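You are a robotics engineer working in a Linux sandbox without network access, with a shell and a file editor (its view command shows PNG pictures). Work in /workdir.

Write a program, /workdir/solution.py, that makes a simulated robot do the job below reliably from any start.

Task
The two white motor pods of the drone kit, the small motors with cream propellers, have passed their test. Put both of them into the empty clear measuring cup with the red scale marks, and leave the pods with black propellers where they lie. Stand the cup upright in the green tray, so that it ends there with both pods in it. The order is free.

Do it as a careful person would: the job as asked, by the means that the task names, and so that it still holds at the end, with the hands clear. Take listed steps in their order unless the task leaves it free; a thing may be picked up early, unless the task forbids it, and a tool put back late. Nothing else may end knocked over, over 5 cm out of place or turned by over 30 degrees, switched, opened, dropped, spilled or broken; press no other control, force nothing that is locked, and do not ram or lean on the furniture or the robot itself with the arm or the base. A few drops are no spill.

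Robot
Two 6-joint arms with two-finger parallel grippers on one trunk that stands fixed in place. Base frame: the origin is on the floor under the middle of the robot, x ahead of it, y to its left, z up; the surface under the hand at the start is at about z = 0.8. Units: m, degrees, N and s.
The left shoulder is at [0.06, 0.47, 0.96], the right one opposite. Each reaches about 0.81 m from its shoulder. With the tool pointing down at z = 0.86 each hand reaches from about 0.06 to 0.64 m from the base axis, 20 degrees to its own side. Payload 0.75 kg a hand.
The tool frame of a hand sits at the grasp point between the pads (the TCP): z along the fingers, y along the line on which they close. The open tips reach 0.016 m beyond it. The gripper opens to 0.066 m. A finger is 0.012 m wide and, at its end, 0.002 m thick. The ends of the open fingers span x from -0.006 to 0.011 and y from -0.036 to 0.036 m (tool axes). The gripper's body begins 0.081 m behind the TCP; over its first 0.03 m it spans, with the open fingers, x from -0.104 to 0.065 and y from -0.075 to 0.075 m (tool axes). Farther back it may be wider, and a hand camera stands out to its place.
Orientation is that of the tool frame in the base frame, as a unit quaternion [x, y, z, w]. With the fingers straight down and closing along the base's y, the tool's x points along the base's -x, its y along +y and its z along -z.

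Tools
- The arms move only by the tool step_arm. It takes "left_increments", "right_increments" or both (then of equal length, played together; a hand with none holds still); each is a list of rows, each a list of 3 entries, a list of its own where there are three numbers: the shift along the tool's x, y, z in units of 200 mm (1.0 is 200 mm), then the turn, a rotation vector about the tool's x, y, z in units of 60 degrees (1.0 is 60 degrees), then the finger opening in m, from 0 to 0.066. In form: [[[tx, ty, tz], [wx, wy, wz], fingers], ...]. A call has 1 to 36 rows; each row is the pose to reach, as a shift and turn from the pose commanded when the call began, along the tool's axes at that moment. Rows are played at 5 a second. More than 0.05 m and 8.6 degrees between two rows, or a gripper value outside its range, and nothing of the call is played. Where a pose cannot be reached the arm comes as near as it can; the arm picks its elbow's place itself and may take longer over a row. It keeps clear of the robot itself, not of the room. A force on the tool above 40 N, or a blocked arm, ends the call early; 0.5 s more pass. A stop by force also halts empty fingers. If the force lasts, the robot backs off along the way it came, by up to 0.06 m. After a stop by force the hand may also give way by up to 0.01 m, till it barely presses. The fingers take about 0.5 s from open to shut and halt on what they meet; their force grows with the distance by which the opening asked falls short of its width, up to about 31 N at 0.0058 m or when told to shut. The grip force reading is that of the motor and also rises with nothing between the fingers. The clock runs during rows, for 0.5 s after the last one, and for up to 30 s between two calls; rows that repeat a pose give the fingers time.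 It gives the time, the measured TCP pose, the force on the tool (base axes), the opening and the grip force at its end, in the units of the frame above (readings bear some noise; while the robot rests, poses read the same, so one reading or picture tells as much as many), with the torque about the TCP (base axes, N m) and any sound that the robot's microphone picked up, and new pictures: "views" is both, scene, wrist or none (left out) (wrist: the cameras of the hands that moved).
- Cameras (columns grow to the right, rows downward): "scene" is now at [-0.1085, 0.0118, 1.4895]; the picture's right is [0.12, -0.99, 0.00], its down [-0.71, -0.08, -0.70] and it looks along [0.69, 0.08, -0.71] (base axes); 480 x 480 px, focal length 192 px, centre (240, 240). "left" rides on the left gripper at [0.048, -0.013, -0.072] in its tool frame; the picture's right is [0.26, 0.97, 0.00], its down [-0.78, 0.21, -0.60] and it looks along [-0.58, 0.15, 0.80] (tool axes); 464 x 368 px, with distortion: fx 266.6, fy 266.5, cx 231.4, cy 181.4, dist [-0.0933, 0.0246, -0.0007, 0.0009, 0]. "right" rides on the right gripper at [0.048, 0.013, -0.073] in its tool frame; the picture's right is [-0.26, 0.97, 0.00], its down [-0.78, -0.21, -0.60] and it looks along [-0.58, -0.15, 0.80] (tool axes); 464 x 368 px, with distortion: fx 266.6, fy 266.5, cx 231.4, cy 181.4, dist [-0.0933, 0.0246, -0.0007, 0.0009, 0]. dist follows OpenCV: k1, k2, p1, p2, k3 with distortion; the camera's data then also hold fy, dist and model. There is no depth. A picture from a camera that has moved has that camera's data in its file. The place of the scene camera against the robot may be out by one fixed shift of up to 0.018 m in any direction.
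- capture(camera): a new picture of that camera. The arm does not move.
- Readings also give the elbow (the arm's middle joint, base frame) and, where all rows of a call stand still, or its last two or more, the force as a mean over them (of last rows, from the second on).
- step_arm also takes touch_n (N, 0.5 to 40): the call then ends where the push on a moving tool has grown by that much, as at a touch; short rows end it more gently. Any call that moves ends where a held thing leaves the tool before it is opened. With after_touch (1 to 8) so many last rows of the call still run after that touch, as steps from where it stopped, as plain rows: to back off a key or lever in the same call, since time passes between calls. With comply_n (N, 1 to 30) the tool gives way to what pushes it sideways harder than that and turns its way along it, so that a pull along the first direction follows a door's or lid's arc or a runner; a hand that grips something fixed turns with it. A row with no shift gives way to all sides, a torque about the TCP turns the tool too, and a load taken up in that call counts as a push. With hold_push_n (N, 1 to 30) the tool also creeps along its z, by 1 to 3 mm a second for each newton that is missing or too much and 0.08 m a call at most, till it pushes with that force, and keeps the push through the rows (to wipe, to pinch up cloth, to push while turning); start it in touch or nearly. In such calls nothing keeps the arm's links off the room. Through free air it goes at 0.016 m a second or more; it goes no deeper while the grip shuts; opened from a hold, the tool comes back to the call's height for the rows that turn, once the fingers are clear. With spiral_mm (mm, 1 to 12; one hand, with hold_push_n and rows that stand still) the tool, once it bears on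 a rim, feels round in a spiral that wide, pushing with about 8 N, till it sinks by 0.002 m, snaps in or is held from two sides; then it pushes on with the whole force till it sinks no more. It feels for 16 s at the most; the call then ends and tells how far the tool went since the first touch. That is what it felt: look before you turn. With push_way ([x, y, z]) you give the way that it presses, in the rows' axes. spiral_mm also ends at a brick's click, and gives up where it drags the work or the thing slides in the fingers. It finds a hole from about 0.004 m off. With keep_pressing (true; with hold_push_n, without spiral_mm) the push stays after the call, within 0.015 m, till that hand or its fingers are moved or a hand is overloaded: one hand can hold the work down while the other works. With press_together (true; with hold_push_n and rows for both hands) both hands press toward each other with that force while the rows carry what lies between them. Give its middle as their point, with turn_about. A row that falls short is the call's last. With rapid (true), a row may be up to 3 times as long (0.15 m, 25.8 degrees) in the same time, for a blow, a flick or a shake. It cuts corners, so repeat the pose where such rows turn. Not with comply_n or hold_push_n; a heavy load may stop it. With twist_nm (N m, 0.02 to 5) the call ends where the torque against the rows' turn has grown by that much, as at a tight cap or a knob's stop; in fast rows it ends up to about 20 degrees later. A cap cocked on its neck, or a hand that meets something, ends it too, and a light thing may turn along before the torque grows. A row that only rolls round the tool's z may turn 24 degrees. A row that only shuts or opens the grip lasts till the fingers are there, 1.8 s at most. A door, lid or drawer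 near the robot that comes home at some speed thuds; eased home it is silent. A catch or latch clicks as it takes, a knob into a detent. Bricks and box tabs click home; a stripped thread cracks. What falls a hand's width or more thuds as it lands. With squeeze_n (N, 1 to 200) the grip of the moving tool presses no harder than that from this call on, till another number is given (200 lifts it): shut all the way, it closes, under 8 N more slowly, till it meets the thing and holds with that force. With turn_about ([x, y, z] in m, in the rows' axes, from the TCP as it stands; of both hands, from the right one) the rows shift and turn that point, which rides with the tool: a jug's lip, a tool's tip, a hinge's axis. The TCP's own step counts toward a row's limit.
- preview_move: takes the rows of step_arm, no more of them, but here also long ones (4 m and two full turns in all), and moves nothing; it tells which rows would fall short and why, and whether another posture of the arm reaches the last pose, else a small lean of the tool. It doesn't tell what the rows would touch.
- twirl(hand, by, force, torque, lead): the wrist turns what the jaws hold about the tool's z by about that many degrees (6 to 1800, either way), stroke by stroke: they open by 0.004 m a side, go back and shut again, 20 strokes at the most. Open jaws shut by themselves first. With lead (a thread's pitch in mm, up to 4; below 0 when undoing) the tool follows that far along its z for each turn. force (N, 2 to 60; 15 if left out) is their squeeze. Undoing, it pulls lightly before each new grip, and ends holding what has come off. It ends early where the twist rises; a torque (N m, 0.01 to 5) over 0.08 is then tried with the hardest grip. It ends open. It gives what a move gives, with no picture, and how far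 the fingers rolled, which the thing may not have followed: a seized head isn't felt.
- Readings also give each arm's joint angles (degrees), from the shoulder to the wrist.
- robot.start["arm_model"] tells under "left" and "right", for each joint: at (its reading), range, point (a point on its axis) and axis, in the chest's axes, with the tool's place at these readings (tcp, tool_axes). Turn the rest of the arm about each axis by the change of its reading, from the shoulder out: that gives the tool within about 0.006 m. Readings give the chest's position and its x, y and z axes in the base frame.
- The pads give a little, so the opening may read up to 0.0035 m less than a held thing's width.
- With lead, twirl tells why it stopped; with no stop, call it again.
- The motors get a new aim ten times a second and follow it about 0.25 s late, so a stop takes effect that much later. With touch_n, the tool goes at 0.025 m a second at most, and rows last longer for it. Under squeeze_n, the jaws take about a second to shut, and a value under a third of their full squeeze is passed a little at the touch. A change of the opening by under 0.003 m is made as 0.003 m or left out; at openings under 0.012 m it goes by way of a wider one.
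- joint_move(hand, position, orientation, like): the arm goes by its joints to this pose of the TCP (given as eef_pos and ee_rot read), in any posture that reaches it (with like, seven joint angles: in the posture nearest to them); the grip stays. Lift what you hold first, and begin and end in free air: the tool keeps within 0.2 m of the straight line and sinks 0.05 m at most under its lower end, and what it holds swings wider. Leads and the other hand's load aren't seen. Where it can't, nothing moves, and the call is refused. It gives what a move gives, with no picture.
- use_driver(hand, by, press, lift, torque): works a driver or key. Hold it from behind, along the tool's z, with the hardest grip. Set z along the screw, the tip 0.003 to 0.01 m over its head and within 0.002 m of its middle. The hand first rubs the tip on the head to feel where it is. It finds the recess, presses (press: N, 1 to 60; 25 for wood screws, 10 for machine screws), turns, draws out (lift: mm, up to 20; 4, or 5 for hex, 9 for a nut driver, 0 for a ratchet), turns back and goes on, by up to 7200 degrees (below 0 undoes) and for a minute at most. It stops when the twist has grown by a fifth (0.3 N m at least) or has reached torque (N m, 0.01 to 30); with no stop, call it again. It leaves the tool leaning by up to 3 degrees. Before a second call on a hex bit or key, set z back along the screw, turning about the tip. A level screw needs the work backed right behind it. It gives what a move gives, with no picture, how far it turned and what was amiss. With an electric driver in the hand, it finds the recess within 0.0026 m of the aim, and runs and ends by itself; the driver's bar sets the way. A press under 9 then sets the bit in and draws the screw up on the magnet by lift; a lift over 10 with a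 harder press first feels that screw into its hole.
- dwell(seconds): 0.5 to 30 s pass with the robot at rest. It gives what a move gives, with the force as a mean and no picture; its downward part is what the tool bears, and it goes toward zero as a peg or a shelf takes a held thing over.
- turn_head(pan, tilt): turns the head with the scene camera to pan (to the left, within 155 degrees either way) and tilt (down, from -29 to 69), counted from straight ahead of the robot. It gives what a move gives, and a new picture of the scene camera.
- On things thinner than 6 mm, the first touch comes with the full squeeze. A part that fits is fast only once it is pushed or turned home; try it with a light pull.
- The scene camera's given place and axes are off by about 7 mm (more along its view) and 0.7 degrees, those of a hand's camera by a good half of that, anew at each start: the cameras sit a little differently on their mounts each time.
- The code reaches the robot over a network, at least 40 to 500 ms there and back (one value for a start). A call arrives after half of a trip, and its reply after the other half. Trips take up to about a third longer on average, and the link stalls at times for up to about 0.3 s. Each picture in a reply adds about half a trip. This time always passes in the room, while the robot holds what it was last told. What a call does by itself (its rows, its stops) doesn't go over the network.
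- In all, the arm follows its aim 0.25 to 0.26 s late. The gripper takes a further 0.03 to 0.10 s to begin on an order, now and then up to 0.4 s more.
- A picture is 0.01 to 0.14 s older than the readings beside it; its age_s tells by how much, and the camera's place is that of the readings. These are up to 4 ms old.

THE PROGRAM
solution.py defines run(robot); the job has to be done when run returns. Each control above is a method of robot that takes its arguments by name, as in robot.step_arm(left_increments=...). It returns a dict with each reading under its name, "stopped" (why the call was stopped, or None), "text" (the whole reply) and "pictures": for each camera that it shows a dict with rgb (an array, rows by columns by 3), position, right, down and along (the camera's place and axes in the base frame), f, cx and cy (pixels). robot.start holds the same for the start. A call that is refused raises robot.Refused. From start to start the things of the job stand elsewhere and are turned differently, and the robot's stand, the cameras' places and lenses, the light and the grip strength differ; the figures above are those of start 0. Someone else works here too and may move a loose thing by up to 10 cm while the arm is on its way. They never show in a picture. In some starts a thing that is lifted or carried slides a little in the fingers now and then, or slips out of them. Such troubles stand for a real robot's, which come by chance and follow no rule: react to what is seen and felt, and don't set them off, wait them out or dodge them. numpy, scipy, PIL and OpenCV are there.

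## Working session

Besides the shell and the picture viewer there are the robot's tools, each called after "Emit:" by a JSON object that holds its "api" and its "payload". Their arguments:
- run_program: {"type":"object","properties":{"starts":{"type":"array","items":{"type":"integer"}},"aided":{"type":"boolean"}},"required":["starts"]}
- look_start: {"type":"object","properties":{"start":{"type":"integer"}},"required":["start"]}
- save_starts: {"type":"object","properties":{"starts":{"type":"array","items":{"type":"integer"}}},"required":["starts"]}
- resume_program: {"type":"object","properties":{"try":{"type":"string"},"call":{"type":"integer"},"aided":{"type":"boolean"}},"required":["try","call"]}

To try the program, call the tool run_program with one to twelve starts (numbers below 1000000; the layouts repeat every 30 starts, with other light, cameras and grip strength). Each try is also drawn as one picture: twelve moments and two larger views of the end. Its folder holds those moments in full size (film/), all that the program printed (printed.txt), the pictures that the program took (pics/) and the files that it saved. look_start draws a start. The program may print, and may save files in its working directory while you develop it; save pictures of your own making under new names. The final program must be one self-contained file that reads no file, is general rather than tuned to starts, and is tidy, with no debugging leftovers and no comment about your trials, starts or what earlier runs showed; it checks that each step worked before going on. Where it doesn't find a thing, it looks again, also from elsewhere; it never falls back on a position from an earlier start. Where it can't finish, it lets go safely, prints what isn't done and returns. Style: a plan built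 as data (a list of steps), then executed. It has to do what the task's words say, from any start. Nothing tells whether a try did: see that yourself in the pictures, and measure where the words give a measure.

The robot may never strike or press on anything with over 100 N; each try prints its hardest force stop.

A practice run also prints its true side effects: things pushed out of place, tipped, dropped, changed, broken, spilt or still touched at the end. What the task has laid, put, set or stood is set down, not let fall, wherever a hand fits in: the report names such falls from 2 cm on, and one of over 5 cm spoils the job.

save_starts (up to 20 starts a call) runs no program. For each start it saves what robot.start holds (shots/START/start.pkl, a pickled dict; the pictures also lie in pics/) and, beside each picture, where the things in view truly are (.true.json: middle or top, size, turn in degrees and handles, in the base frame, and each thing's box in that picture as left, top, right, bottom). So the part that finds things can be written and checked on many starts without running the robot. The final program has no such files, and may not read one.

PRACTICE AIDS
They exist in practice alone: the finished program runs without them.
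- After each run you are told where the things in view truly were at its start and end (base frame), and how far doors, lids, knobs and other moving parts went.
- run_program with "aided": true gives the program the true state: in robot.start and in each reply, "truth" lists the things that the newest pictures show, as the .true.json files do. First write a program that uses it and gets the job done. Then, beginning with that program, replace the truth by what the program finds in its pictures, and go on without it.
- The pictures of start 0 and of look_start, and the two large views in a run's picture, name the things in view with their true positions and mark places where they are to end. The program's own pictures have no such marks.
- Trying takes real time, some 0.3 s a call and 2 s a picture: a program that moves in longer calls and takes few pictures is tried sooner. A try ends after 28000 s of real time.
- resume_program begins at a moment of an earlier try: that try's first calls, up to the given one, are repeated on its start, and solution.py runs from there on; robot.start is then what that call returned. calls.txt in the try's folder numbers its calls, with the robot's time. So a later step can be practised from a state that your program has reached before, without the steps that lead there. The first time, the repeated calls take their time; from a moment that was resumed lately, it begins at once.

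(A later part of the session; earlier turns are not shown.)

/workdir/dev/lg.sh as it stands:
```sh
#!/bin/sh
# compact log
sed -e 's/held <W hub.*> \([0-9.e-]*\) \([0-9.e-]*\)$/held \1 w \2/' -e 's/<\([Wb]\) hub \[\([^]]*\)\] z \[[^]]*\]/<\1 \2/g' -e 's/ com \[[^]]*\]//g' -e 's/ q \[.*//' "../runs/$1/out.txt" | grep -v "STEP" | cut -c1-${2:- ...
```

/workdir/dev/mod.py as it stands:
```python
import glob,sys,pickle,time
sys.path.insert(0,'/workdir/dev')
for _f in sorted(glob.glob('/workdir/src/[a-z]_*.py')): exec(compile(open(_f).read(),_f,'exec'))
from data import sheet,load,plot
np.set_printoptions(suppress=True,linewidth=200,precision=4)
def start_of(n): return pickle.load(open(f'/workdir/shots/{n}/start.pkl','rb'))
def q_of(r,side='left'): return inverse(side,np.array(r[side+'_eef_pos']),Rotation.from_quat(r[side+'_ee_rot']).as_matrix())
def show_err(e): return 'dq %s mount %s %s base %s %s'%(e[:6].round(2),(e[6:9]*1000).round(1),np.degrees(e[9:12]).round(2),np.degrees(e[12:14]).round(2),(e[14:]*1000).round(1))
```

Emit:
{"api": "run_program", "payload": {"starts": [1,2,5,6,8,9], "aided": true}}

```text
start 1: the program ran to its end; ended at 694 s after 284 calls; force stops 0; side effects: none; picture: runs/025_start1/film.png
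truly, at the start (base frame, m): white clockwise motor pod middle [0.704, 0.119, 0.82], turned 2.0 degrees; measuring cup middle [0.384, 0.245, 0.84], turned -77.0 degrees; white clockwise motor pod middle [0.628, 0.052, 0.816], turned -63.0 degrees; green pass tray top [0.313, -0.108, 0.803], turned 149.0 degrees; pass tray middle [0.313, -0.108, 0.811], turned 149.0 degrees; micro plug middle [0.528, 0.056, 0.802], turned -93.0 degrees; arm card middle [0.547, 0.184, 0.804], turned 177.0 degrees; zip bag middle [0.558, 0.068, 0.803], its own corners [[0.512, 0.1, 0.804], [0.508, 0.042, 0.805], [0.602, 0.036, 0.802], [0.606, 0.094, 0.805]], 100% lying open; arm card middle [0.582, -0.075, 0.801], turned -88.0 degrees; charging lead middle [0.557, 0.07, 0.801]; USB plug middle [0.568, 0.074, 0.803], turned -124.0 degrees; hub power key middle [0.573, 0.373, 0.806], slid to -0.0 (shut 0.0, open 0.002); guide cover middle [0.61, 0.19, 0.803], turned to -0.0 degrees (shut 0.0, open 178.0); build guide middle [0.61, 0.19, 0.802], turned -86.0 degrees; flight hub middle [0.6, 0.4, 0.809], turned -90.0 degrees
truly, at the end (base frame, m): white clockwise motor pod middle [0.317, -0.099, 0.868], turned 170.0 degrees; measuring cup middle [0.313, -0.109, 0.844], turned -84.0 degrees; white clockwise motor pod middle [0.304, -0.117, 0.863], turned -66.0 degrees; green pass tray top [0.313, -0.108, 0.803], turned 149.0 degrees; arm card middle [0.547, 0.184, 0.804], turned 177.0 degrees; flight hub middle [0.6, 0.4, 0.809], turned -90.0 degrees; guide cover middle [0.61, 0.19, 0.803], turned to -0.0 degrees (shut 0.0, open 178.0); arm card middle [0.641, 0.181, 0.806], turned 180.0 degrees; charger mode slider middle [0.652, -0.416, 0.838], slid to 0.0 (shut 0.0, open 0.032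); mixing pot middle [0.75, 0.25, 0.82], turned -90.0 degrees; flight cell middle [0.56, -0.452, 0.804], turned 6.0 degrees; charger start key middle [0.653, -0.486, 0.833], slid to -0.0 (shut 0.0, open 0.002); flight cell middle [0.568, -0.396, 0.804], turned -7.0 degrees; flight cell middle [0.568, -0.508, 0.804], turned 19.0 degrees; zip bag middle [0.558, 0.068, 0.803], its own corners [[0.512, 0.1, 0.804], [0.508, 0.042, 0.805], [0.602, 0.036, 0.804], [0.606, 0.094, 0.805]], 100% lying open; flight cell middle [0.56, -0.564, 0.804], turned 32.0 degrees
truly, parts that move: hub power key slides from 0 (shut) to 2 (open) mm: -0 at the start, -0 to -0 on the way, -0 at the end; guide cover turns from 0 (shut) to 178 (open) degrees: -0 at the start, -0 to -0 on the way, -0 at the end; charger start key slides from 0 (shut) to 2 (open) mm: -0 at the start, -0 to -0 on the way, -0 at the end; throttle dial turns from 0 (shut) to 120 (open) degrees: 0 at the start, 0 to 0 on the way, 0 at the end; thrust stand switch turns from 0 (shut) to 24 (open) degrees: 0 at the start, 0 to 0 on the way, 0 at the end; propeller turns from 0 (shut) to 360 (open) degrees: 1.3 at the start, 0 to 118.5 on the way, 1.3 at the end; charger mode slider slides from 0 (shut) to 32 (open) mm: 0 at the start, 0 to 0 on the way, 0 at the end; propeller turns from 0 (shut) to 360 (open) degrees: 0 at the start, 0 to 0 on the way, 0 at the end
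Trying to pick up a white pod: the fingers have closed further.
Trying to stand the cup in the tray: the tray may have been moved.
Both white pods are in the cup, and the cup stands in the tray.

start 2: the program ran to its end; ended at 558 s after 262 calls; force stops 1, the hardest at 40 N; side effects: none; picture: runs/025_start2/film.png
truly, at the start (base frame, m): white clockwise motor pod middle [0.654, 0.069, 0.82], turned 2.0 degrees; measuring cup middle [0.402, 0.049, 0.84], turned 82.0 degrees; white clockwise motor pod middle [0.578, 0.002, 0.816], turned -63.0 degrees; green pass tray top [0.261, -0.111, 0.803], turned 73.0 degrees; pass tray middle [0.261, -0.111, 0.811], turned 73.0 degrees; arm card middle [0.497, 0.134, 0.804], turned 177.0 degrees; micro plug middle [0.478, 0.006, 0.802], turned -93.0 degrees; zip bag middle [0.508, 0.018, 0.803], its own corners [[0.462, 0.05, 0.804], [0.458, -0.008, 0.805], [0.552, -0.014, 0.802], [0.556, 0.044, 0.805]], 100% lying open; charging lead middle [0.507, 0.02, 0.801]; USB plug middle [0.518, 0.024, 0.803], turned -124.0 degrees; guide cover middle [0.56, 0.14, 0.803], turned to -0.0 degrees (shut 0.0, open 178.0); build guide middle [0.56, 0.14, 0.802], turned -86.0 degrees; arm card middle [0.532, -0.125, 0.801], turned -88.0 degrees; black anticlockwise motor pod middle [0.589, 0.066, 0.821], turned 87.0 degrees; propeller middle [0.586, 0.023, 0.821], turned to 0.0 degrees (shut 0.0, open 360.0); arm card middle [0.591, 0.131, 0.806], turned 180.0 degrees
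truly, at the end (base frame, m): white clockwise motor pod middle [0.264, -0.13, 0.873], turned -5.0 degrees; measuring cup middle [0.26, -0.114, 0.844], turned 82.0 degrees; white clockwise motor pod middle [0.263, -0.12, 0.865], turned -153.0 degrees; green pass tray top [0.261, -0.111, 0.803], turned 73.0 degrees; flight hub middle [0.55, 0.35, 0.809], turned -90.0 degrees; guide cover middle [0.56, 0.14, 0.803], turned to -0.0 degrees (shut 0.0, open 178.0); arm card middle [0.597, 0.142, 0.804], turned -180.0 degrees; mixing pot middle [0.7, 0.2, 0.82], turned -90.0 degrees; arm card middle [0.591, 0.131, 0.806], turned 180.0 degrees; arm card middle [0.497, 0.134, 0.804], turned 177.0 degrees; charger mode slider middle [0.602, -0.466, 0.838], slid to 0.0 (shut 0.0, open 0.032); throttle dial middle [0.6, -0.32, 0.852], turned to 0.0 degrees (shut 0.0, open 120.0); track tester middle [0.77, 0.32, 0.827], turned -90.0 degrees; flight cell middle [0.518, -0.446, 0.804], turned -7.0 degrees; black anticlockwise motor pod middle [0.589, 0.066, 0.821], turned 87.0 degrees; flight cell middle [0.51, -0.502, 0.804], turned 6.0 degrees
truly, parts that move: guide cover turns from 0 (shut) to 178 (open) degrees: -0 at the start, -0 to -0 on the way, -0 at the end; propeller turns from 0 (shut) to 360 (open) degrees: 0 at the start, 0 to 174.4 on the way, 1.3 at the end; throttle dial turns from 0 (shut) to 120 (open) degrees: 0 at the start, 0 to 0 on the way, 0 at the end; hub power key slides from 0 (shut) to 2 (open) mm: -0 at the start, -0 to -0 on the way, -0 at the end; test key slides from 0 (shut) to 2 (open) mm: -0 at the start, -0 to -0 on the way, -0 at the end; charger mode slider slides from 0 (shut) to 32 (open) mm: 0 at the start, 0 to 0 on the way, 0 at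 the end; charger start key slides from 0 (shut) to 2 (open) mm: -0 at the start, -0 to -0 on the way, -0 at the end; thrust stand switch turns from 0 (shut) to 24 (open) degrees: 0 at the start, 0 to 0 on the way, 0 at the end
Trying to pick up a white pod: the fingers have closed further.
Trying to pick up the other white pod: the fingers missed a pod's guard.
Both white pods are in the cup, and the cup stands in the tray.

start 5: the program ran to its end; ended at 613 s after 251 calls; force stops 0; side effects: none; picture: runs/025_start5/film.png
truly, at the start (base frame, m): white clockwise motor pod middle [0.654, 0.119, 0.82], turned 2.0 degrees; measuring cup middle [0.321, 0.16, 0.84], turned -40.0 degrees; white clockwise motor pod middle [0.578, 0.052, 0.816], turned -63.0 degrees; green pass tray top [0.28, -0.006, 0.803], turned -98.0 degrees; pass tray middle [0.28, -0.006, 0.811], turned -98.0 degrees; arm card middle [0.497, 0.184, 0.804], turned 177.0 degrees; guide cover middle [0.56, 0.191, 0.803], turned to -0.0 degrees (shut 0.0, open 178.0); build guide middle [0.56, 0.191, 0.802], turned -86.0 degrees; hub power key middle [0.523, 0.373, 0.806], slid to -0.0 (shut 0.0, open 0.002); parts list middle [0.565, 0.189, 0.8], its own corners [[0.487, 0.238, 0.8], [0.494, 0.13, 0.8], [0.644, 0.141, 0.8], [0.636, 0.248, 0.8]], 100% lying open; zip bag middle [0.508, 0.068, 0.803], its own corners [[0.462, 0.1, 0.804], [0.458, 0.042, 0.805], [0.552, 0.036, 0.802], [0.556, 0.094, 0.805]], 100% lying open; arm card middle [0.532, -0.074, 0.801], turned -88.0 degrees; arm card middle [0.591, 0.181, 0.806], turned 180.0 degrees; arm card middle [0.597, 0.192, 0.804], turned -180.0 degrees; black anticlockwise motor pod middle [0.589, 0.116, 0.821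], turned 87.0 degrees; flight hub middle [0.55, 0.4, 0.809], turned -90.0 degrees
truly, at the end (base frame, m): white clockwise motor pod middle [0.279, -0.02, 0.874], turned -5.0 degrees; measuring cup middle [0.283, -0.005, 0.844], turned -40.0 degrees; white clockwise motor pod middle [0.285, 0.009, 0.865], turned 139.0 degrees; green pass tray top [0.28, -0.006, 0.803], turned -98.0 degrees; charger mode slider middle [0.602, -0.416, 0.838], slid to 0.0 (shut 0.0, open 0.032); flight hub middle [0.55, 0.4, 0.809], turned -90.0 degrees; guide cover middle [0.56, 0.191, 0.803], turned to -0.0 degrees (shut 0.0, open 178.0); arm card middle [0.591, 0.181, 0.806], turned 180.0 degrees; arm card middle [0.497, 0.184, 0.804], turned 177.0 degrees; charger start key middle [0.603, -0.486, 0.833], slid to -0.0 (shut 0.0, open 0.002); flight cell middle [0.51, -0.452, 0.804], turned 6.0 degrees; mixing pot middle [0.7, 0.25, 0.82], turned -90.0 degrees; flight cell middle [0.518, -0.396, 0.804], turned -7.0 degrees; flight cell middle [0.518, -0.508, 0.804], turned 19.0 degrees; cell charger middle [0.64, -0.45, 0.817], turned -90.0 degrees; flight cell middle [0.51, -0.564, 0.804], turned 32.0 degrees
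truly, parts that move: guide cover turns from 0 (shut) to 178 (open) degrees: -0 at the start, -0 to -0 on the way, -0 at the end; hub power key slides from 0 (shut) to 2 (open) mm: -0 at the start, -0 to -0 on the way, -0 at the end; throttle dial turns from 0 (shut) to 120 (open) degrees: 0 at the start, 0 to 0 on the way, 0 at the end; charger mode slider slides from 0 (shut) to 32 (open) mm: 0 at the start, 0 to 0 on the way, 0 at the end; charger start key slides from 0 (shut) to 2 (open) mm: -0 at the start, -0 to -0 on the way, -0 at the end; thrust stand switch turns from 0 (shut) to 24 (open) degrees: 0 at the start, 0 to 0 on the way, 0 at the end; propeller turns from 0 (shut) to 360 (open) degrees: 0 at the start, 0 to 306 on the way, 48.5 at the end; bottom third parts cabinet drawer slides from 0 (shut) to 125 (open) mm: 0 at the start, 0 to 0 on the way, 0 at the end
Trying to bring it over the cup: the fingers have closed further.
Both white pods are in the cup, and the cup stands in the tray.

start 6: the program ran to its end; ended at 519 s after 228 calls; force stops 0; side effects: none; picture: runs/025_start6/film.png
truly, at the start (base frame, m): white clockwise motor pod middle [0.704, 0.169, 0.82], turned 2.0 degrees; measuring cup middle [0.288, 0.18, 0.84], turned -28.0 degrees; white clockwise motor pod middle [0.628, 0.102, 0.816], turned -63.0 degrees; green pass tray top [0.359, 0.022, 0.803], turned -41.0 degrees; pass tray middle [0.359, 0.022, 0.811], turned -41.0 degrees; arm card middle [0.547, 0.234, 0.804], turned 177.0 degrees; guide cover middle [0.61, 0.24, 0.803], turned to -0.0 degrees (shut 0.0, open 178.0); build guide middle [0.61, 0.24, 0.802], turned -86.0 degrees; zip bag middle [0.558, 0.118, 0.803], its own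 corners [[0.512, 0.15, 0.804], [0.508, 0.092, 0.805], [0.602, 0.086, 0.802], [0.606, 0.144, 0.805]], 100% lying open; parts list middle [0.615, 0.239, 0.8], its own corners [[0.537, 0.287, 0.8], [0.544, 0.18, 0.8], [0.694, 0.19, 0.8], [0.686, 0.298, 0.8]], 100% lying open; hub power key middle [0.573, 0.423, 0.806], slid to -0.0 (shut 0.0, open 0.002); arm card middle [0.641, 0.231, 0.806], turned 180.0 degrees; arm card middle [0.647, 0.242, 0.804], turned -180.0 degrees; black anticlockwise motor pod middle [0.639, 0.166, 0.821], turned 87.0 degrees; propeller middle [0.636, 0.123, 0.821], turned to 0.0 degrees (shut 0.0, open 360.0); propeller middle [0.651, 0.184, 0.806], turned to 1.3 degrees (shut 0.0, open 360.0)
truly, at the end (base frame, m): white clockwise motor pod middle [0.36, 0.021, 0.876], turned 119.0 degrees; measuring cup middle [0.361, 0.022, 0.844], turned -31.0 degrees; white clockwise motor pod middle [0.362, 0.029, 0.865], turned 173.0 degrees; green pass tray top [0.359, 0.022, 0.803], turned -41.0 degrees; arm card middle [0.547, 0.234, 0.804], turned 177.0 degrees; guide cover middle [0.61, 0.241, 0.803], turned to -0.0 degrees (shut 0.0, open 178.0); build guide middle [0.61, 0.241, 0.802], turned -87.0 degrees; arm card middle [0.64, 0.232, 0.806], turned -179.0 degrees; charger start key middle [0.653, -0.436, 0.833], slid to -0.0 (shut 0.0, open 0.002); charger mode slider middle [0.652, -0.366, 0.838], slid to 0.0 (shut 0.0, open 0.032); flight cell middle [0.56, -0.402, 0.804], turned 6.0 degrees; flight cell middle [0.568, -0.458, 0.804], turned 19.0 degrees; flight hub middle [0.6, 0.45, 0.809], turned -90.0 degrees; flight cell middle [0.56, -0.514, 0.804], turned 32.0 degrees; USB plug middle [0.568, 0.124, 0.803], turned -124.0 degrees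; zip bag middle [0.558, 0.118, 0.803], its own corners [[0.512, 0.15, 0.804], [0.508, 0.092, 0.805], [0.602, 0.086, 0.804], [0.606, 0.144, 0.806]], 100% lying open
truly, parts that move: guide cover turns from 0 (shut) to 178 (open) degrees: -0 at the start, -0 to -0 on the way, -0 at the end; hub power key slides from 0 (shut) to 2 (open) mm: -0 at the start, -0 to -0 on the way, -0 at the end; propeller turns from 0 (shut) to 360 (open) degrees: 0 at the start, 0 to 0 on the way, 0 at the end; propeller turns from 0 (shut) to 360 (open) degrees: 1.3 at the start, 1.3 to 1.4 on the way, 1.3 at the end; charger mode slider slides from 0 (shut) to 32 (open) mm: 0 at the start, 0 to 0 on the way, 0 at the end; throttle dial turns from 0 (shut) to 120 (open) degrees: 0 at the start, 0 to 0 on the way, 0 at the end; propeller turns from 0 (shut) to 360 (open) degrees: 1.3 at the start, 0 to 16.2 on the way, 0 at the end; charger start key slides from 0 (shut) to 2 (open) mm: -0 at the start, -0 to -0 on the way, -0 at the end
Trying to pick up the other white pod: the fingers have closed further.
Both white pods are in the cup, and the cup stands in the tray.

start 8: the program ran to its end; ended at 795 s after 367 calls; force stops 0; side effects: nut cup tipped; picture: runs/025_start8/film.png
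truly, at the start (base frame, m): white clockwise motor pod middle [0.654, 0.169, 0.82], turned 2.0 degrees; measuring cup middle [0.418, 0.187, 0.84], turned 98.0 degrees; white clockwise motor pod middle [0.578, 0.102, 0.816], turned -63.0 degrees; green pass tray top [0.307, -0.05, 0.803], turned 52.0 degrees; pass tray middle [0.307, -0.05, 0.811], turned 52.0 degrees; arm card middle [0.497, 0.234, 0.804], turned 177.0 degrees; zip bag middle [0.508, 0.118, 0.803], its own corners [[0.462, 0.15, 0.804], [0.458, 0.092, 0.805], [0.552, 0.086, 0.802], [0.556, 0.144, 0.805]], 100% lying open; guide cover middle [0.56, 0.24, 0.803], turned to -0.0 degrees (shut 0.0, open 178.0); build guide middle [0.56, 0.24, 0.802], turned -86.0 degrees; hub power key middle [0.523, 0.423, 0.806], slid to -0.0 (shut 0.0, open 0.002); arm card middle [0.532, -0.025, 0.801], turned -88.0 degrees; arm card middle [0.591, 0.231, 0.806], turned 180.0 degrees; black anticlockwise motor pod middle [0.589, 0.166, 0.821], turned 87.0 degrees; arm card middle [0.597, 0.242, 0.804], turned -180.0 degrees; propeller middle [0.601, 0.184, 0.806], turned to 1.3 degrees (shut 0.0, open 360.0); flight hub middle [0.55, 0.45, 0.809], turned -90.0 degrees
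truly, at the end (base frame, m): measuring cup middle [0.398, 0.132, 0.827], turned 144.0 degrees; green pass tray top [0.307, -0.05, 0.803], turned 52.0 degrees; guide cover middle [0.56, 0.24, 0.803], turned to -0.0 degrees (shut 0.0, open 178.0); arm card middle [0.591, 0.231, 0.806], turned 180.0 degrees; arm card middle [0.497, 0.234, 0.804], turned 177.0 degrees; charger start key middle [0.603, -0.436, 0.833], slid to -0.0 (shut 0.0, open 0.002); charger mode slider middle [0.602, -0.366, 0.838], slid to 0.0 (shut 0.0, open 0.032); mixing pot middle [0.7, 0.3, 0.82], turned -90.0 degrees; flight cell middle [0.518, -0.458, 0.804], turned 19.0 degrees; flight cell middle [0.51, -0.402, 0.804], turned 6.0 degrees; flight cell middle [0.51, -0.514, 0.804], turned 32.0 degrees; flight cell middle [0.518, -0.346, 0.804], turned -7.0 degrees; flight hub middle [0.55, 0.45, 0.809], turned -90.0 degrees; cell charger middle [0.64, -0.4, 0.817], turned -90.0 degrees; zip bag middle [0.508, 0.118, 0.803], its own corners [[0.462, 0.15, 0.804], [0.458, 0.092, 0.805], [0.552, 0.086, 0.804], [0.556, 0.144, 0.806]], 100% lying open; throttle dial middle [0.6, -0.22, 0.852], turned to 0.0 degrees (shut 0.0, open 120.0)
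truly, parts that move: guide cover turns from 0 (shut) to 178 (open) degrees: -0 at the start, -0 to -0 on the way, -0 at the end; hub power key slides from 0 (shut) to 2 (open) mm: -0 at the start, -0 to -0 on the way, -0 at the end; propeller turns from 0 (shut) to 360 (open) degrees: 1.3 at the start, 0 to 26.2 on the way, 1.3 at the end; charger start key slides from 0 (shut) to 2 (open) mm: -0 at the start, -0 to -0 on the way, -0 at the end; throttle dial turns from 0 (shut) to 120 (open) degrees: 0 at the start, 0 to 0 on the way, 0 at the end; charger mode slider slides from 0 (shut) to 32 (open) mm: 0 at the start, 0 to 0 on the way, 0 at the end; propeller turns from 0 (shut) to 360 (open) degrees: 0 at the start, 0 to 0 on the way, 0 at the end; propeller turns from 0 (shut) to 360 (open) degrees: 1.3 at the start, 1.3 to 1.3 on the way, 1.3 at the end
Trying to pick up the other white pod: the fingers have closed further.
Trying to bring that one over the cup: the pod does not show in the fingers.
Trying to stand the cup in the tray: the fingers have closed further.
Trying to find the cup and see what is in it: the cup is not to be seen.
Trying to find the cup and see what is in it: the cup is not to be seen.
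Trying to find the cup and see what is in it: the cup is not to be seen.
Trying to find the cup and see what is in it: the cup is not to be seen.
Not done: could not look over the bench, nor do the steps after that.

start 9: the program ran to its end; ended at 611 s after 249 calls; force stops 0; side effects: none; picture: runs/025_start9/film.png
truly, at the start (base frame, m): white clockwise motor pod middle [0.654, 0.169, 0.82], turned 2.0 degrees; measuring cup middle [0.395, 0.281, 0.84], turned -121.0 degrees; white clockwise motor pod middle [0.578, 0.102, 0.816], turned -63.0 degrees; green pass tray top [0.347, -0.142, 0.803], turned 100.0 degrees; pass tray middle [0.347, -0.142, 0.811], turned 100.0 degrees; micro plug middle [0.478, 0.106, 0.802], turned -93.0 degrees; arm card middle [0.532, -0.024, 0.801], turned -88.0 degrees; zip bag middle [0.508, 0.118, 0.803], its own corners [[0.462, 0.15, 0.804], [0.458, 0.092, 0.805], [0.552, 0.086, 0.802], [0.556, 0.144, 0.805]], 100% lying open; charging lead middle [0.507, 0.12, 0.801]; throttle dial middle [0.6, -0.22, 0.852], turned to 0.0 degrees (shut 0.0, open 120.0); arm card middle [0.497, 0.234, 0.804], turned 177.0 degrees; drone canopy middle [0.618, 0.061, 0.809], turned -90.0 degrees; thrust stand middle [0.63, -0.18, 0.846], turned -90.0 degrees; thrust stand switch middle [0.666, -0.132, 0.841], turned to 0.0 degrees (shut 0.0, open 24.0); black anticlockwise motor pod middle [0.589, 0.166, 0.821], turned 87.0 degrees
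truly, at the end (base frame, m): white clockwise motor pod middle [0.348, -0.14, 0.874], turned -77.0 degrees; measuring cup middle [0.347, -0.142, 0.844], turned -123.0 degrees; white clockwise motor pod middle [0.343, -0.145, 0.865], turned -42.0 degrees; green pass tray top [0.347, -0.142, 0.803], turned 100.0 degrees; charger start key middle [0.603, -0.436, 0.833], slid to -0.0 (shut 0.0, open 0.002); charger mode slider middle [0.602, -0.366, 0.838], slid to 0.0 (shut 0.0, open 0.032); guide cover middle [0.56, 0.241, 0.803], turned to -0.0 degrees (shut 0.0, open 178.0); arm card middle [0.591, 0.231, 0.806], turned 180.0 degrees; arm card middle [0.597, 0.242, 0.804], turned -180.0 degrees; arm card middle [0.497, 0.234, 0.804], turned 177.0 degrees; black anticlockwise motor pod middle [0.589, 0.166, 0.821], turned 87.0 degrees; flight cell middle [0.518, -0.458, 0.804], turned 19.0 degrees; flight cell middle [0.51, -0.402, 0.804], turned 6.0 degrees; cell charger middle [0.64, -0.4, 0.817], turned -90.0 degrees; mixing pot middle [0.7, 0.3, 0.82], turned -90.0 degrees; flight cell middle [0.518, -0.346, 0.804], turned -7.0 degrees
truly, parts that move: throttle dial turns from 0 (shut) to 120 (open) degrees: 0 at the start, 0 to 0 on the way, 0 at the end; thrust stand switch turns from 0 (shut) to 24 (open) degrees: 0 at the start, 0 to 0 on the way, 0 at the end; guide cover turns from 0 (shut) to 178 (open) degrees: -0 at the start, -0 to -0 on the way, -0 at the end; propeller turns from 0 (shut) to 360 (open) degrees: 1.3 at the start, -1.4 to 7.7 on the way, -1.4 at the end; hub power key slides from 0 (shut) to 2 (open) mm: -0 at the start, -0 to -0 on the way, -0 at the end; charger mode slider slides from 0 (shut) to 32 (open) mm: 0 at the start,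 0 to 0 on the way, 0 at the end; propeller turns from 0 (shut) to 360 (open) degrees: 0 at the start, 0 to 0 on the way, 0 at the end; propeller turns from 0 (shut) to 360 (open) degrees: 1.3 at the start, 1.3 to 1.3 on the way, 1.3 at the end
Trying to pick up the other white pod: the fingers have closed further.
Both white pods are in the cup, and the cup stands in the tray.
```

```bash
cd /workdir/dev; ./lg.sh 025_start8 170 | tail -60; echo; cat ../runs/025_start8/calls.txt | sed -n 195,250p | cut -c1-200
```

```text
 TRUE cup [0.418, 0.187, 0.84] 0 [[236.0, -18.0, 21.0], [1.0, 3.0, 61.0]]
SOUND 132 heard thud
FAULT ('pod', 1, 2, 0.9) [0.6351, 0.2073, 0.9519] 0.0
PRINT Trying to pick up the other white pod: the fingers have closed further.
133 t296 held -0.007666 w 0
150 t328 pods at [0.6664 0.1912 0.82 ] 
 <b 0.6652 0.1264 0.8035 b 54 s 0.50>
 <b 0.6166 0.2046 0.8051 b 56 s 0.45>
 <W 0.6553 0.2097 0.8043 b 54 s 0.47>
157 t346 ready <W 0.661 0.2098 0.7999 b 54 s 0.47> shift 0.002452 0.4085 hub err(tool) [ 1.7 -8.2 -7.2] axis err [4.8 0.1 0.7]
161 t353 shut 0.0026
 TRUE cup [0.418, 0.187, 0.84] 0 [[234.0, -18.0, 21.0], [1.0, 3.0, 61.0]]
164 t358 held 0.5198 w 0.0026 hub err(tool) [-0.3 -7.6 -0.4] axis err [ 0.2 -0. 2.4]
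166 t364 held 0.167 w 0.0026 hub err(tool) [ 0.1 -0.3 -0.5] axis err [-0.7 -0. 2.2]
PRINT Trying to bring that one over the cup: the pod does not show in the fingers.
167 t364 held 0.1739 w 0.0026 hub err(tool) [ 0.1 -0.3 -0.5] axis err [-0.7 -0. 2.2]
187 t410 pods at [0.6668 0.1933 0.82 ] 
 <b 0.6651 0.1265 0.8034 b 56 s 0.47>
 <b 0.6167 0.2046 0.8051 b 54 s 0.43>
 <W 0.6569 0.2134 0.8053 b 58 s 0.48>
196 t430 ready <W 0.6575 0.2133 0.8052 b 58 s 0.33> shift 0.0003581 0.3585 hub err(tool) [ 0. -7.6 -0.8] axis err [ 0.6 -0. 1.8]
199 t437 shut 0.0026
 TRUE cup [0.418, 0.187, 0.84] 0 [[238.0, -14.0, 20.0], [1.0, 3.0, 61.0]]
202 t442 held 0.4624 w 0.0026 hub err(tool) [-0.9 -7.9 0.7] axis err [0.4 0.1 1.6]
205 t447 held 0.2955 w 0.0026 hub err(tool) [ 1.6 0.7 -0.2] axis err [-0.1 0. 1.7]
205 t447 confirm 0.8867 2
208 t454 held 0.4708 w 0.0026 hub err(tool) [-0.2 -0.7 2.1] axis err [0.4 0. 0.8]
208 t454 confirm 1 1
216 t465 held 0.2853 w 0.0026 hub err(tool) [-0.2 -0.6 2.6] axis err [0.7 0. 0.4]
216 t465 confirm 0.9896 1
218 t468 release <W 0.437 0.2156 0.8896 b 58 s 0.00 mid [10. -8. 81.] up [ 0.49 -0.17 0.85]>
 TRUE cup [0.418, 0.187, 0.84] 0 [[12.0, -9.0, 83.0], [2.0, 4.0, 61.0]] hub err(tool) [0.3 0.1 2.8] axis err [0.4 0. 0.6]
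232 t498 cup [0.4327 0.2018 0.8 ] 0.7547 lately [0.4328 0.2021 0.8 ] 0.6346
232 t498 contents 
 <W 0.4325 0.2142 0.8857 b 76 s 0.51 mid [ 5. -10. 78.] up [ 0.51 -0.18 0.84]>
 <W 0.427 0.2159 0.882 b -38 s 0.40 mid [ 0. 3. 62.] up [-0.11 0.01 0.99]>
 TRUE cup [0.418, 0.187, 0.84] 0 [[5.0, -13.0, 79.0], [0.0, 3.0, 61.0]]
239 t518 tray [ 0.3283 -0.0386 0.8 ] 54 0.8304
244 t538 confirm 0.8784 2
250 t550 confirm 0.886 1
257 t562 shut on cup 0.0525 22.4
 TRUE cup [0.418, 0.187, 0.841] 0 [[4.0, -14.0, 75.0], [0.0, 3.0, 61.0]]
 ## moved 258 measuring cup [0.418, 0.187, 0.841] [0.416, 0.189, 0.867] 32
STOPPED 259 stopped in row 10 (left hand): the held thing left the tool; the commanded pose is now the 0.0022 [ 25. 33. 0. 98. 79. 72. -129.]
 ## moved 259 measuring cup [0.416, 0.189, 0.867] [0.398, 0.132, 0.827] 86
PRINT Trying to stand the cup in the tray: the fingers have closed further.
273 t596 cup [ 0.2917 -0.0031 0.8 ] 0.2939 lately [0.4455 0.1684 0.8 ] 0.358
273 t596 cup by pods None None []
PRINT Trying to find the cup and see what is in it: the cup is not to be seen.
305 t663 cup [ 0.7033 -0.3362 0.8 ] 0.3925 lately [ 0.7067 -0.3403 0.8 ] 0.432
305 t663 cup by pods None None []
PRINT Trying to find the cup and see what is in it: the cup is not to be seen.
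335 t722 cup [ 0.6107 -0.212 0.8 ] 0.3734 lately [ 0.6236 -0.345 0.8 ] 0.424
335 t722 cup by pods None None []
PRINT Trying to find the cup and see what is in it: the cup is not to be seen.
365 t782 cup [ 0.7014 -0.3362 0.8 ] 0.3571 lately [ 0.6239 -0.345 0.8 ] 0.4289
365 t782 cup by pods None None []
PRINT Trying to find the cup and see what is in it: the cup is not to be seen.
PRINT Not done: could not look over the bench, nor do the steps after that.
end 367 795.0 cpu 99.894645291 [-0. -0.016 0.106 -5.3485 -1.9275 1.3385 -0.0033 0.0007 0.0068 -0.0034 -0.0014 -0.0002 0.0061 -0. -0.0003]
195 430.4 s step_arm
196 430.5 s capture
197 432.7 s step_arm
198 434.5 s step_arm
199 436.8 s step_arm
200 439.8 s step_arm
201 441.9 s step_arm
202 442.0 s capture
203 443.4 s joint_move
204 447.2 s step_arm
205 447.4 s capture
206 452.2 s step_arm
207 453.8 s step_arm
208 453.9 s capture
209 455.6 s step_arm
210 456.9 s step_arm
211 458.3 s step_arm
212 459.6 s step_arm
213 461.0 s step_arm
214 462.8 s step_arm
215 464.7 s step_arm
216 464.8 s capture
217 466.8 s step_arm
218 468.2 s step_arm
219 469.9 s step_arm
220 472.5 s step_arm
221 474.6 s step_arm
222 479.6 s step_arm
223 482.0 s step_arm
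224 482.0 s capture
225 486.2 s step_arm
226 486.3 s capture
227 489.7 s step_arm
228 489.7 s capture
229 493.9 s step_arm
230 494.0 s capture
231 497.9 s step_arm
232 497.9 s capture
233 504.7 s step_arm
234 504.8 s capture
235 509.4 s step_arm
236 509.5 s capture
237 514.7 s step_arm
238 517.9 s step_arm
239 517.9 s capture
240 524.8 s step_arm
241 529.8 s step_arm
242 534.8 s step_arm
243 538.1 s step_arm
244 538.2 s capture
245 543.0 s step_arm
246 545.5 s step_arm
247 546.9 s step_arm
248 548.2 s step_arm
249 549.6 s step_arm
250 549.6 s capture
```

View /workdir/runs/025_start8/film.png

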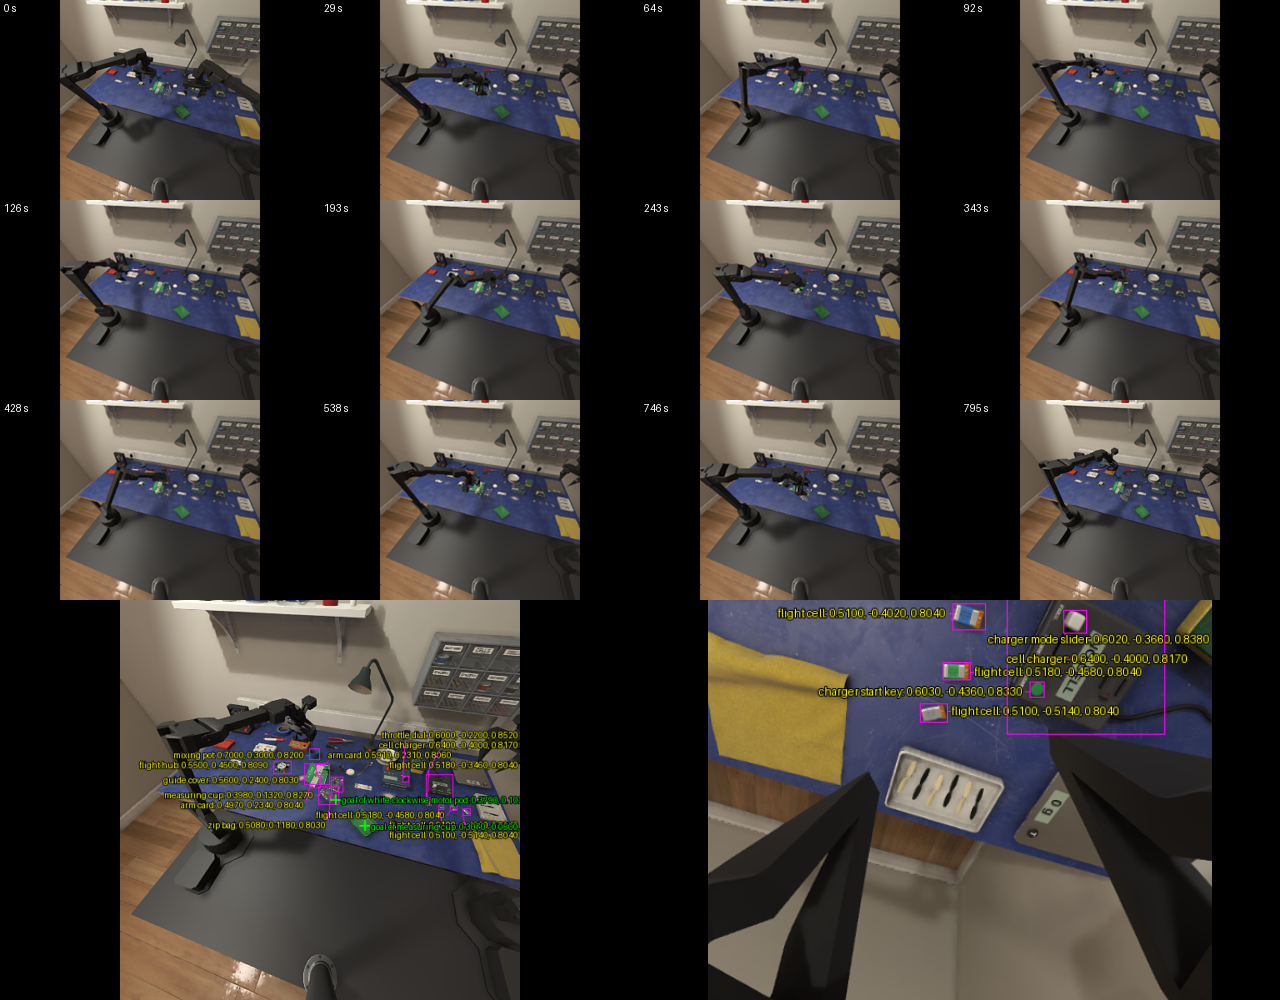

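```bash
cd /workdir/dev; cat xlib.py; ls ../runs/025_start8 | head -20; cat rp.py; cat sh.py; cat k2.py
```

```text
import pickle
LOG=[]
def PRINT(*a):
    with open('out.txt','a') as f: print(*a,file=f)
np.set_printoptions(suppress=True,linewidth=200,precision=4)
class Spy:
    def __init__(s,robot): s.r=robot; s.start=robot.start; s.Refused=robot.Refused; s.last=robot.start; s.n=0; s.where={}; s.truth=robot.start.get('truth',[])
    def __getattr__(s,name):
        f=getattr(s.r,name)
        def g(**kw):
            r=f(**kw); s.n+=1; LOG.append((name,dict(r),kw))
            if 'left_eef_pos' in r: s.last=r
            if r.get('stopped'): PRINT('STOPPED',s.n,r['stopped'][:90],r.get('left_grip_width'),np.round(r.get('left_joint angles',[])))
            for k in r:
                if 'sound' in k or 'heard' in k or 'micro' in k: PRINT('SOUND',s.n,k,r[k])
            if 'out of reach' in r.get('text','') or 'short' in r.get('text',''): PRINT('SHORT',s.n,[l for l in r['text'].split('\n') if 'short' in l or 'reach' in l])
            if r.get('truth'):
                s.truth=r['truth']
                for t in s.truth:
                    if t['name'] in ('measuring cup','pass tray'):
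                        o=s.where.get(t['name']); s.where[t['name']]=t['centre']
                        if o and np.abs(np.subtract(o,t['centre'])).max()>.0025: PRINT('   ## moved',s.n,t['name'],o,t['centre'],t.get('tilt'))
            return r
        return g
def save(): pickle.dump(LOG,open('log.pkl','wb'))
def tell(spy,names=('white','measuring cup','propeller')):
    for t in spy.truth:
        if any(n in t['name'] for n in names): PRINT('   ',{k:v for k,v in t.items() if k in('name','centre','size','yaw','tilt','axis','now','foot_top_z')})
def rep(tag,arm,pose=None):
    h=arm.pose; r=arm.robot.last
    PRINT(arm.robot.n,tag,h[0],'' if pose is None else ('err',((h[0]-pose[0])*1000).round(1),round(float(angle_between(h[1],pose[1])),1)),'w',arm.width,arm.squeeze,'F',r[arm.side+'_ft_force'],'q',arm.q.round(0))
calls.txt
eye.pkl
film
film.png
log.pkl
out.txt
pics
printed.txt
solution.py
start.pkl
from mod import *
import os,lay
def replay(run,cal=(3,8,16),fresh=False):
    f=f'/tmp/rp_{run}.pkl'
    if os.path.exists(f) and not fresh:
        E=pickle.load(open(f,'rb')); return E
    L=pickle.load(open(f'../runs/{run}/log.pkl','rb')); n=int(run.split('start')[1])
    st=pickle.load(open(f'../runs/{run}/start.pkl','rb')) if os.path.exists(f'../runs/{run}/start.pkl') else start_of(n)
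    E=Eye('left',st); w=.066
    for e in L:
        w=e[1].get('left_grip_width',w)
        if e[0]=='capture':
            v=E.add(e[1]["pictures"]["left"],w,True); v.truth=e[1].get('truth')
            if len(E.views)-1 in cal: E.calibrate()
    E.calibrate(); pickle.dump(E,open(f,'wb')); return E
def views_of(run):
    """All left views of a full run, by call number, with the run's last calibration."""
    f=f'/tmp/vw_{run}.pkl'
    if os.path.exists(f): return pickle.load(open(f,'rb'))
    L=pickle.load(open(f'../runs/{run}/log.pkl','rb')); st=pickle.load(open(f'../runs/{run}/start.pkl','rb')); E=Eye('left',st); w=.066; V={}
    saved=pickle.load(open(f'../runs/{run}/eye.pkl','rb')) if os.path.exists(f'../runs/{run}/eye.pkl') else None
    if saved: E.errors=saved['errors']
    for i,e in enumerate(L):
        w=e[1].get('left_grip_width',w)
        if e[0]=='capture' and 'left' in e[1]['pictures']:
            p=e[1]['pictures']['left']; learn=not saved and w>.064 and p['along'][2]<-.5 and len(E.keys)<45
            v=V[i+1]=E.add(p,w,learn=learn); v.truth=e[1].get('truth')
            if learn and len(E.keys) in (4,9,20): E.calibrate()
            if saved and i+1 in saved['poses']: v.place,v.axes=saved['poses'][i+1]
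    if not saved: E.calibrate()
    E.pairs=E.keys=[]
    for v in V.values(): v.marks=None
    pickle.dump((E,V),open(f,'wb')); return E,V
def span(V,a,b): return [v for k,v in V.items() if a<=k<=b]
from mod import *
L=pickle.load(open(f'../runs/{sys.argv[1]}/log.pkl','rb'))
P=[(i+1,c,p['rgb']) for i,e in enumerate(L) for c,p in (e[1].get('pictures') or {}).items() if c!='scene']
want=set()
for part in sys.argv[2].split(','):
    a=[int(x) for x in part.split('-')]; want|=set(range(a[0],a[-1]+1))
P=[p for p in P if p[0] in want]
cols=int(sys.argv[3]) if len(sys.argv)>3 else 4
sheet([p[2] for p in P],cols,label=[f'{p[0]}' for p in P],gamma=0.75,scale=float(sys.argv[4]) if len(sys.argv)>4 else 0.85)
from mod import *
for f in sorted(glob.glob('/workdir/runs/0[12][0-9]_start*/eye.pkl')):
    d=f[:-8]
    try: E=pickle.load(open(f,'rb')); L=pickle.load(open(d+'/log.pkl','rb'))
    except Exception: continue
    N=E.get('notes',[]); g=[n for n,v in N if v[0]=='shut on cup']
    if not g: continue
    ng=g[-1]; eye=Eye('left',pickle.load(open(d+'/start.pkl','rb'))); eye.errors=E['errors']
    T=eye.tool_pose(q_of(L[ng-1][1])); k=ng
    while L[k][1].get("left_grip_width",0)<.06: k+=1
    if L[k-1][0]=="capture": k-=1
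    D=eye.tool_pose(q_of(L[k-1][1])); cup=[v[1] for n,v in N if v[0]=='cup' and n<ng][-1]
    tray=[v[1] for n,v in N if v[0]=='tray'][-1]; end=[v[1] for n,v in N if v[0]=='cup'][-1]
    tilts=[t.get('tilt') for nm,r,kw in L[ng:k] for t in r.get('truth',[]) if t['name']=='measuring cup']
    slides=sum('slid' in l for l in open(d+'/out.txt'))
    print(d[-11:],'h %.0f tilt %.0f cam %s'%((T[0][2]-.8)*1000,np.degrees(np.arccos(-T[1][2,2])),'under' if T[1][2,0]<0 else 'over '),'dz %.1f'%((D[0][2]-T[0][2]-.003)*1000),'off',((end-tray)[:2]*1000).round(),'w',L[ng-1][1]['left_grip_width'],L[k-1][1]['left_grip_width'],'true tilt',max(tilts,default=None),'slides',slides)
```

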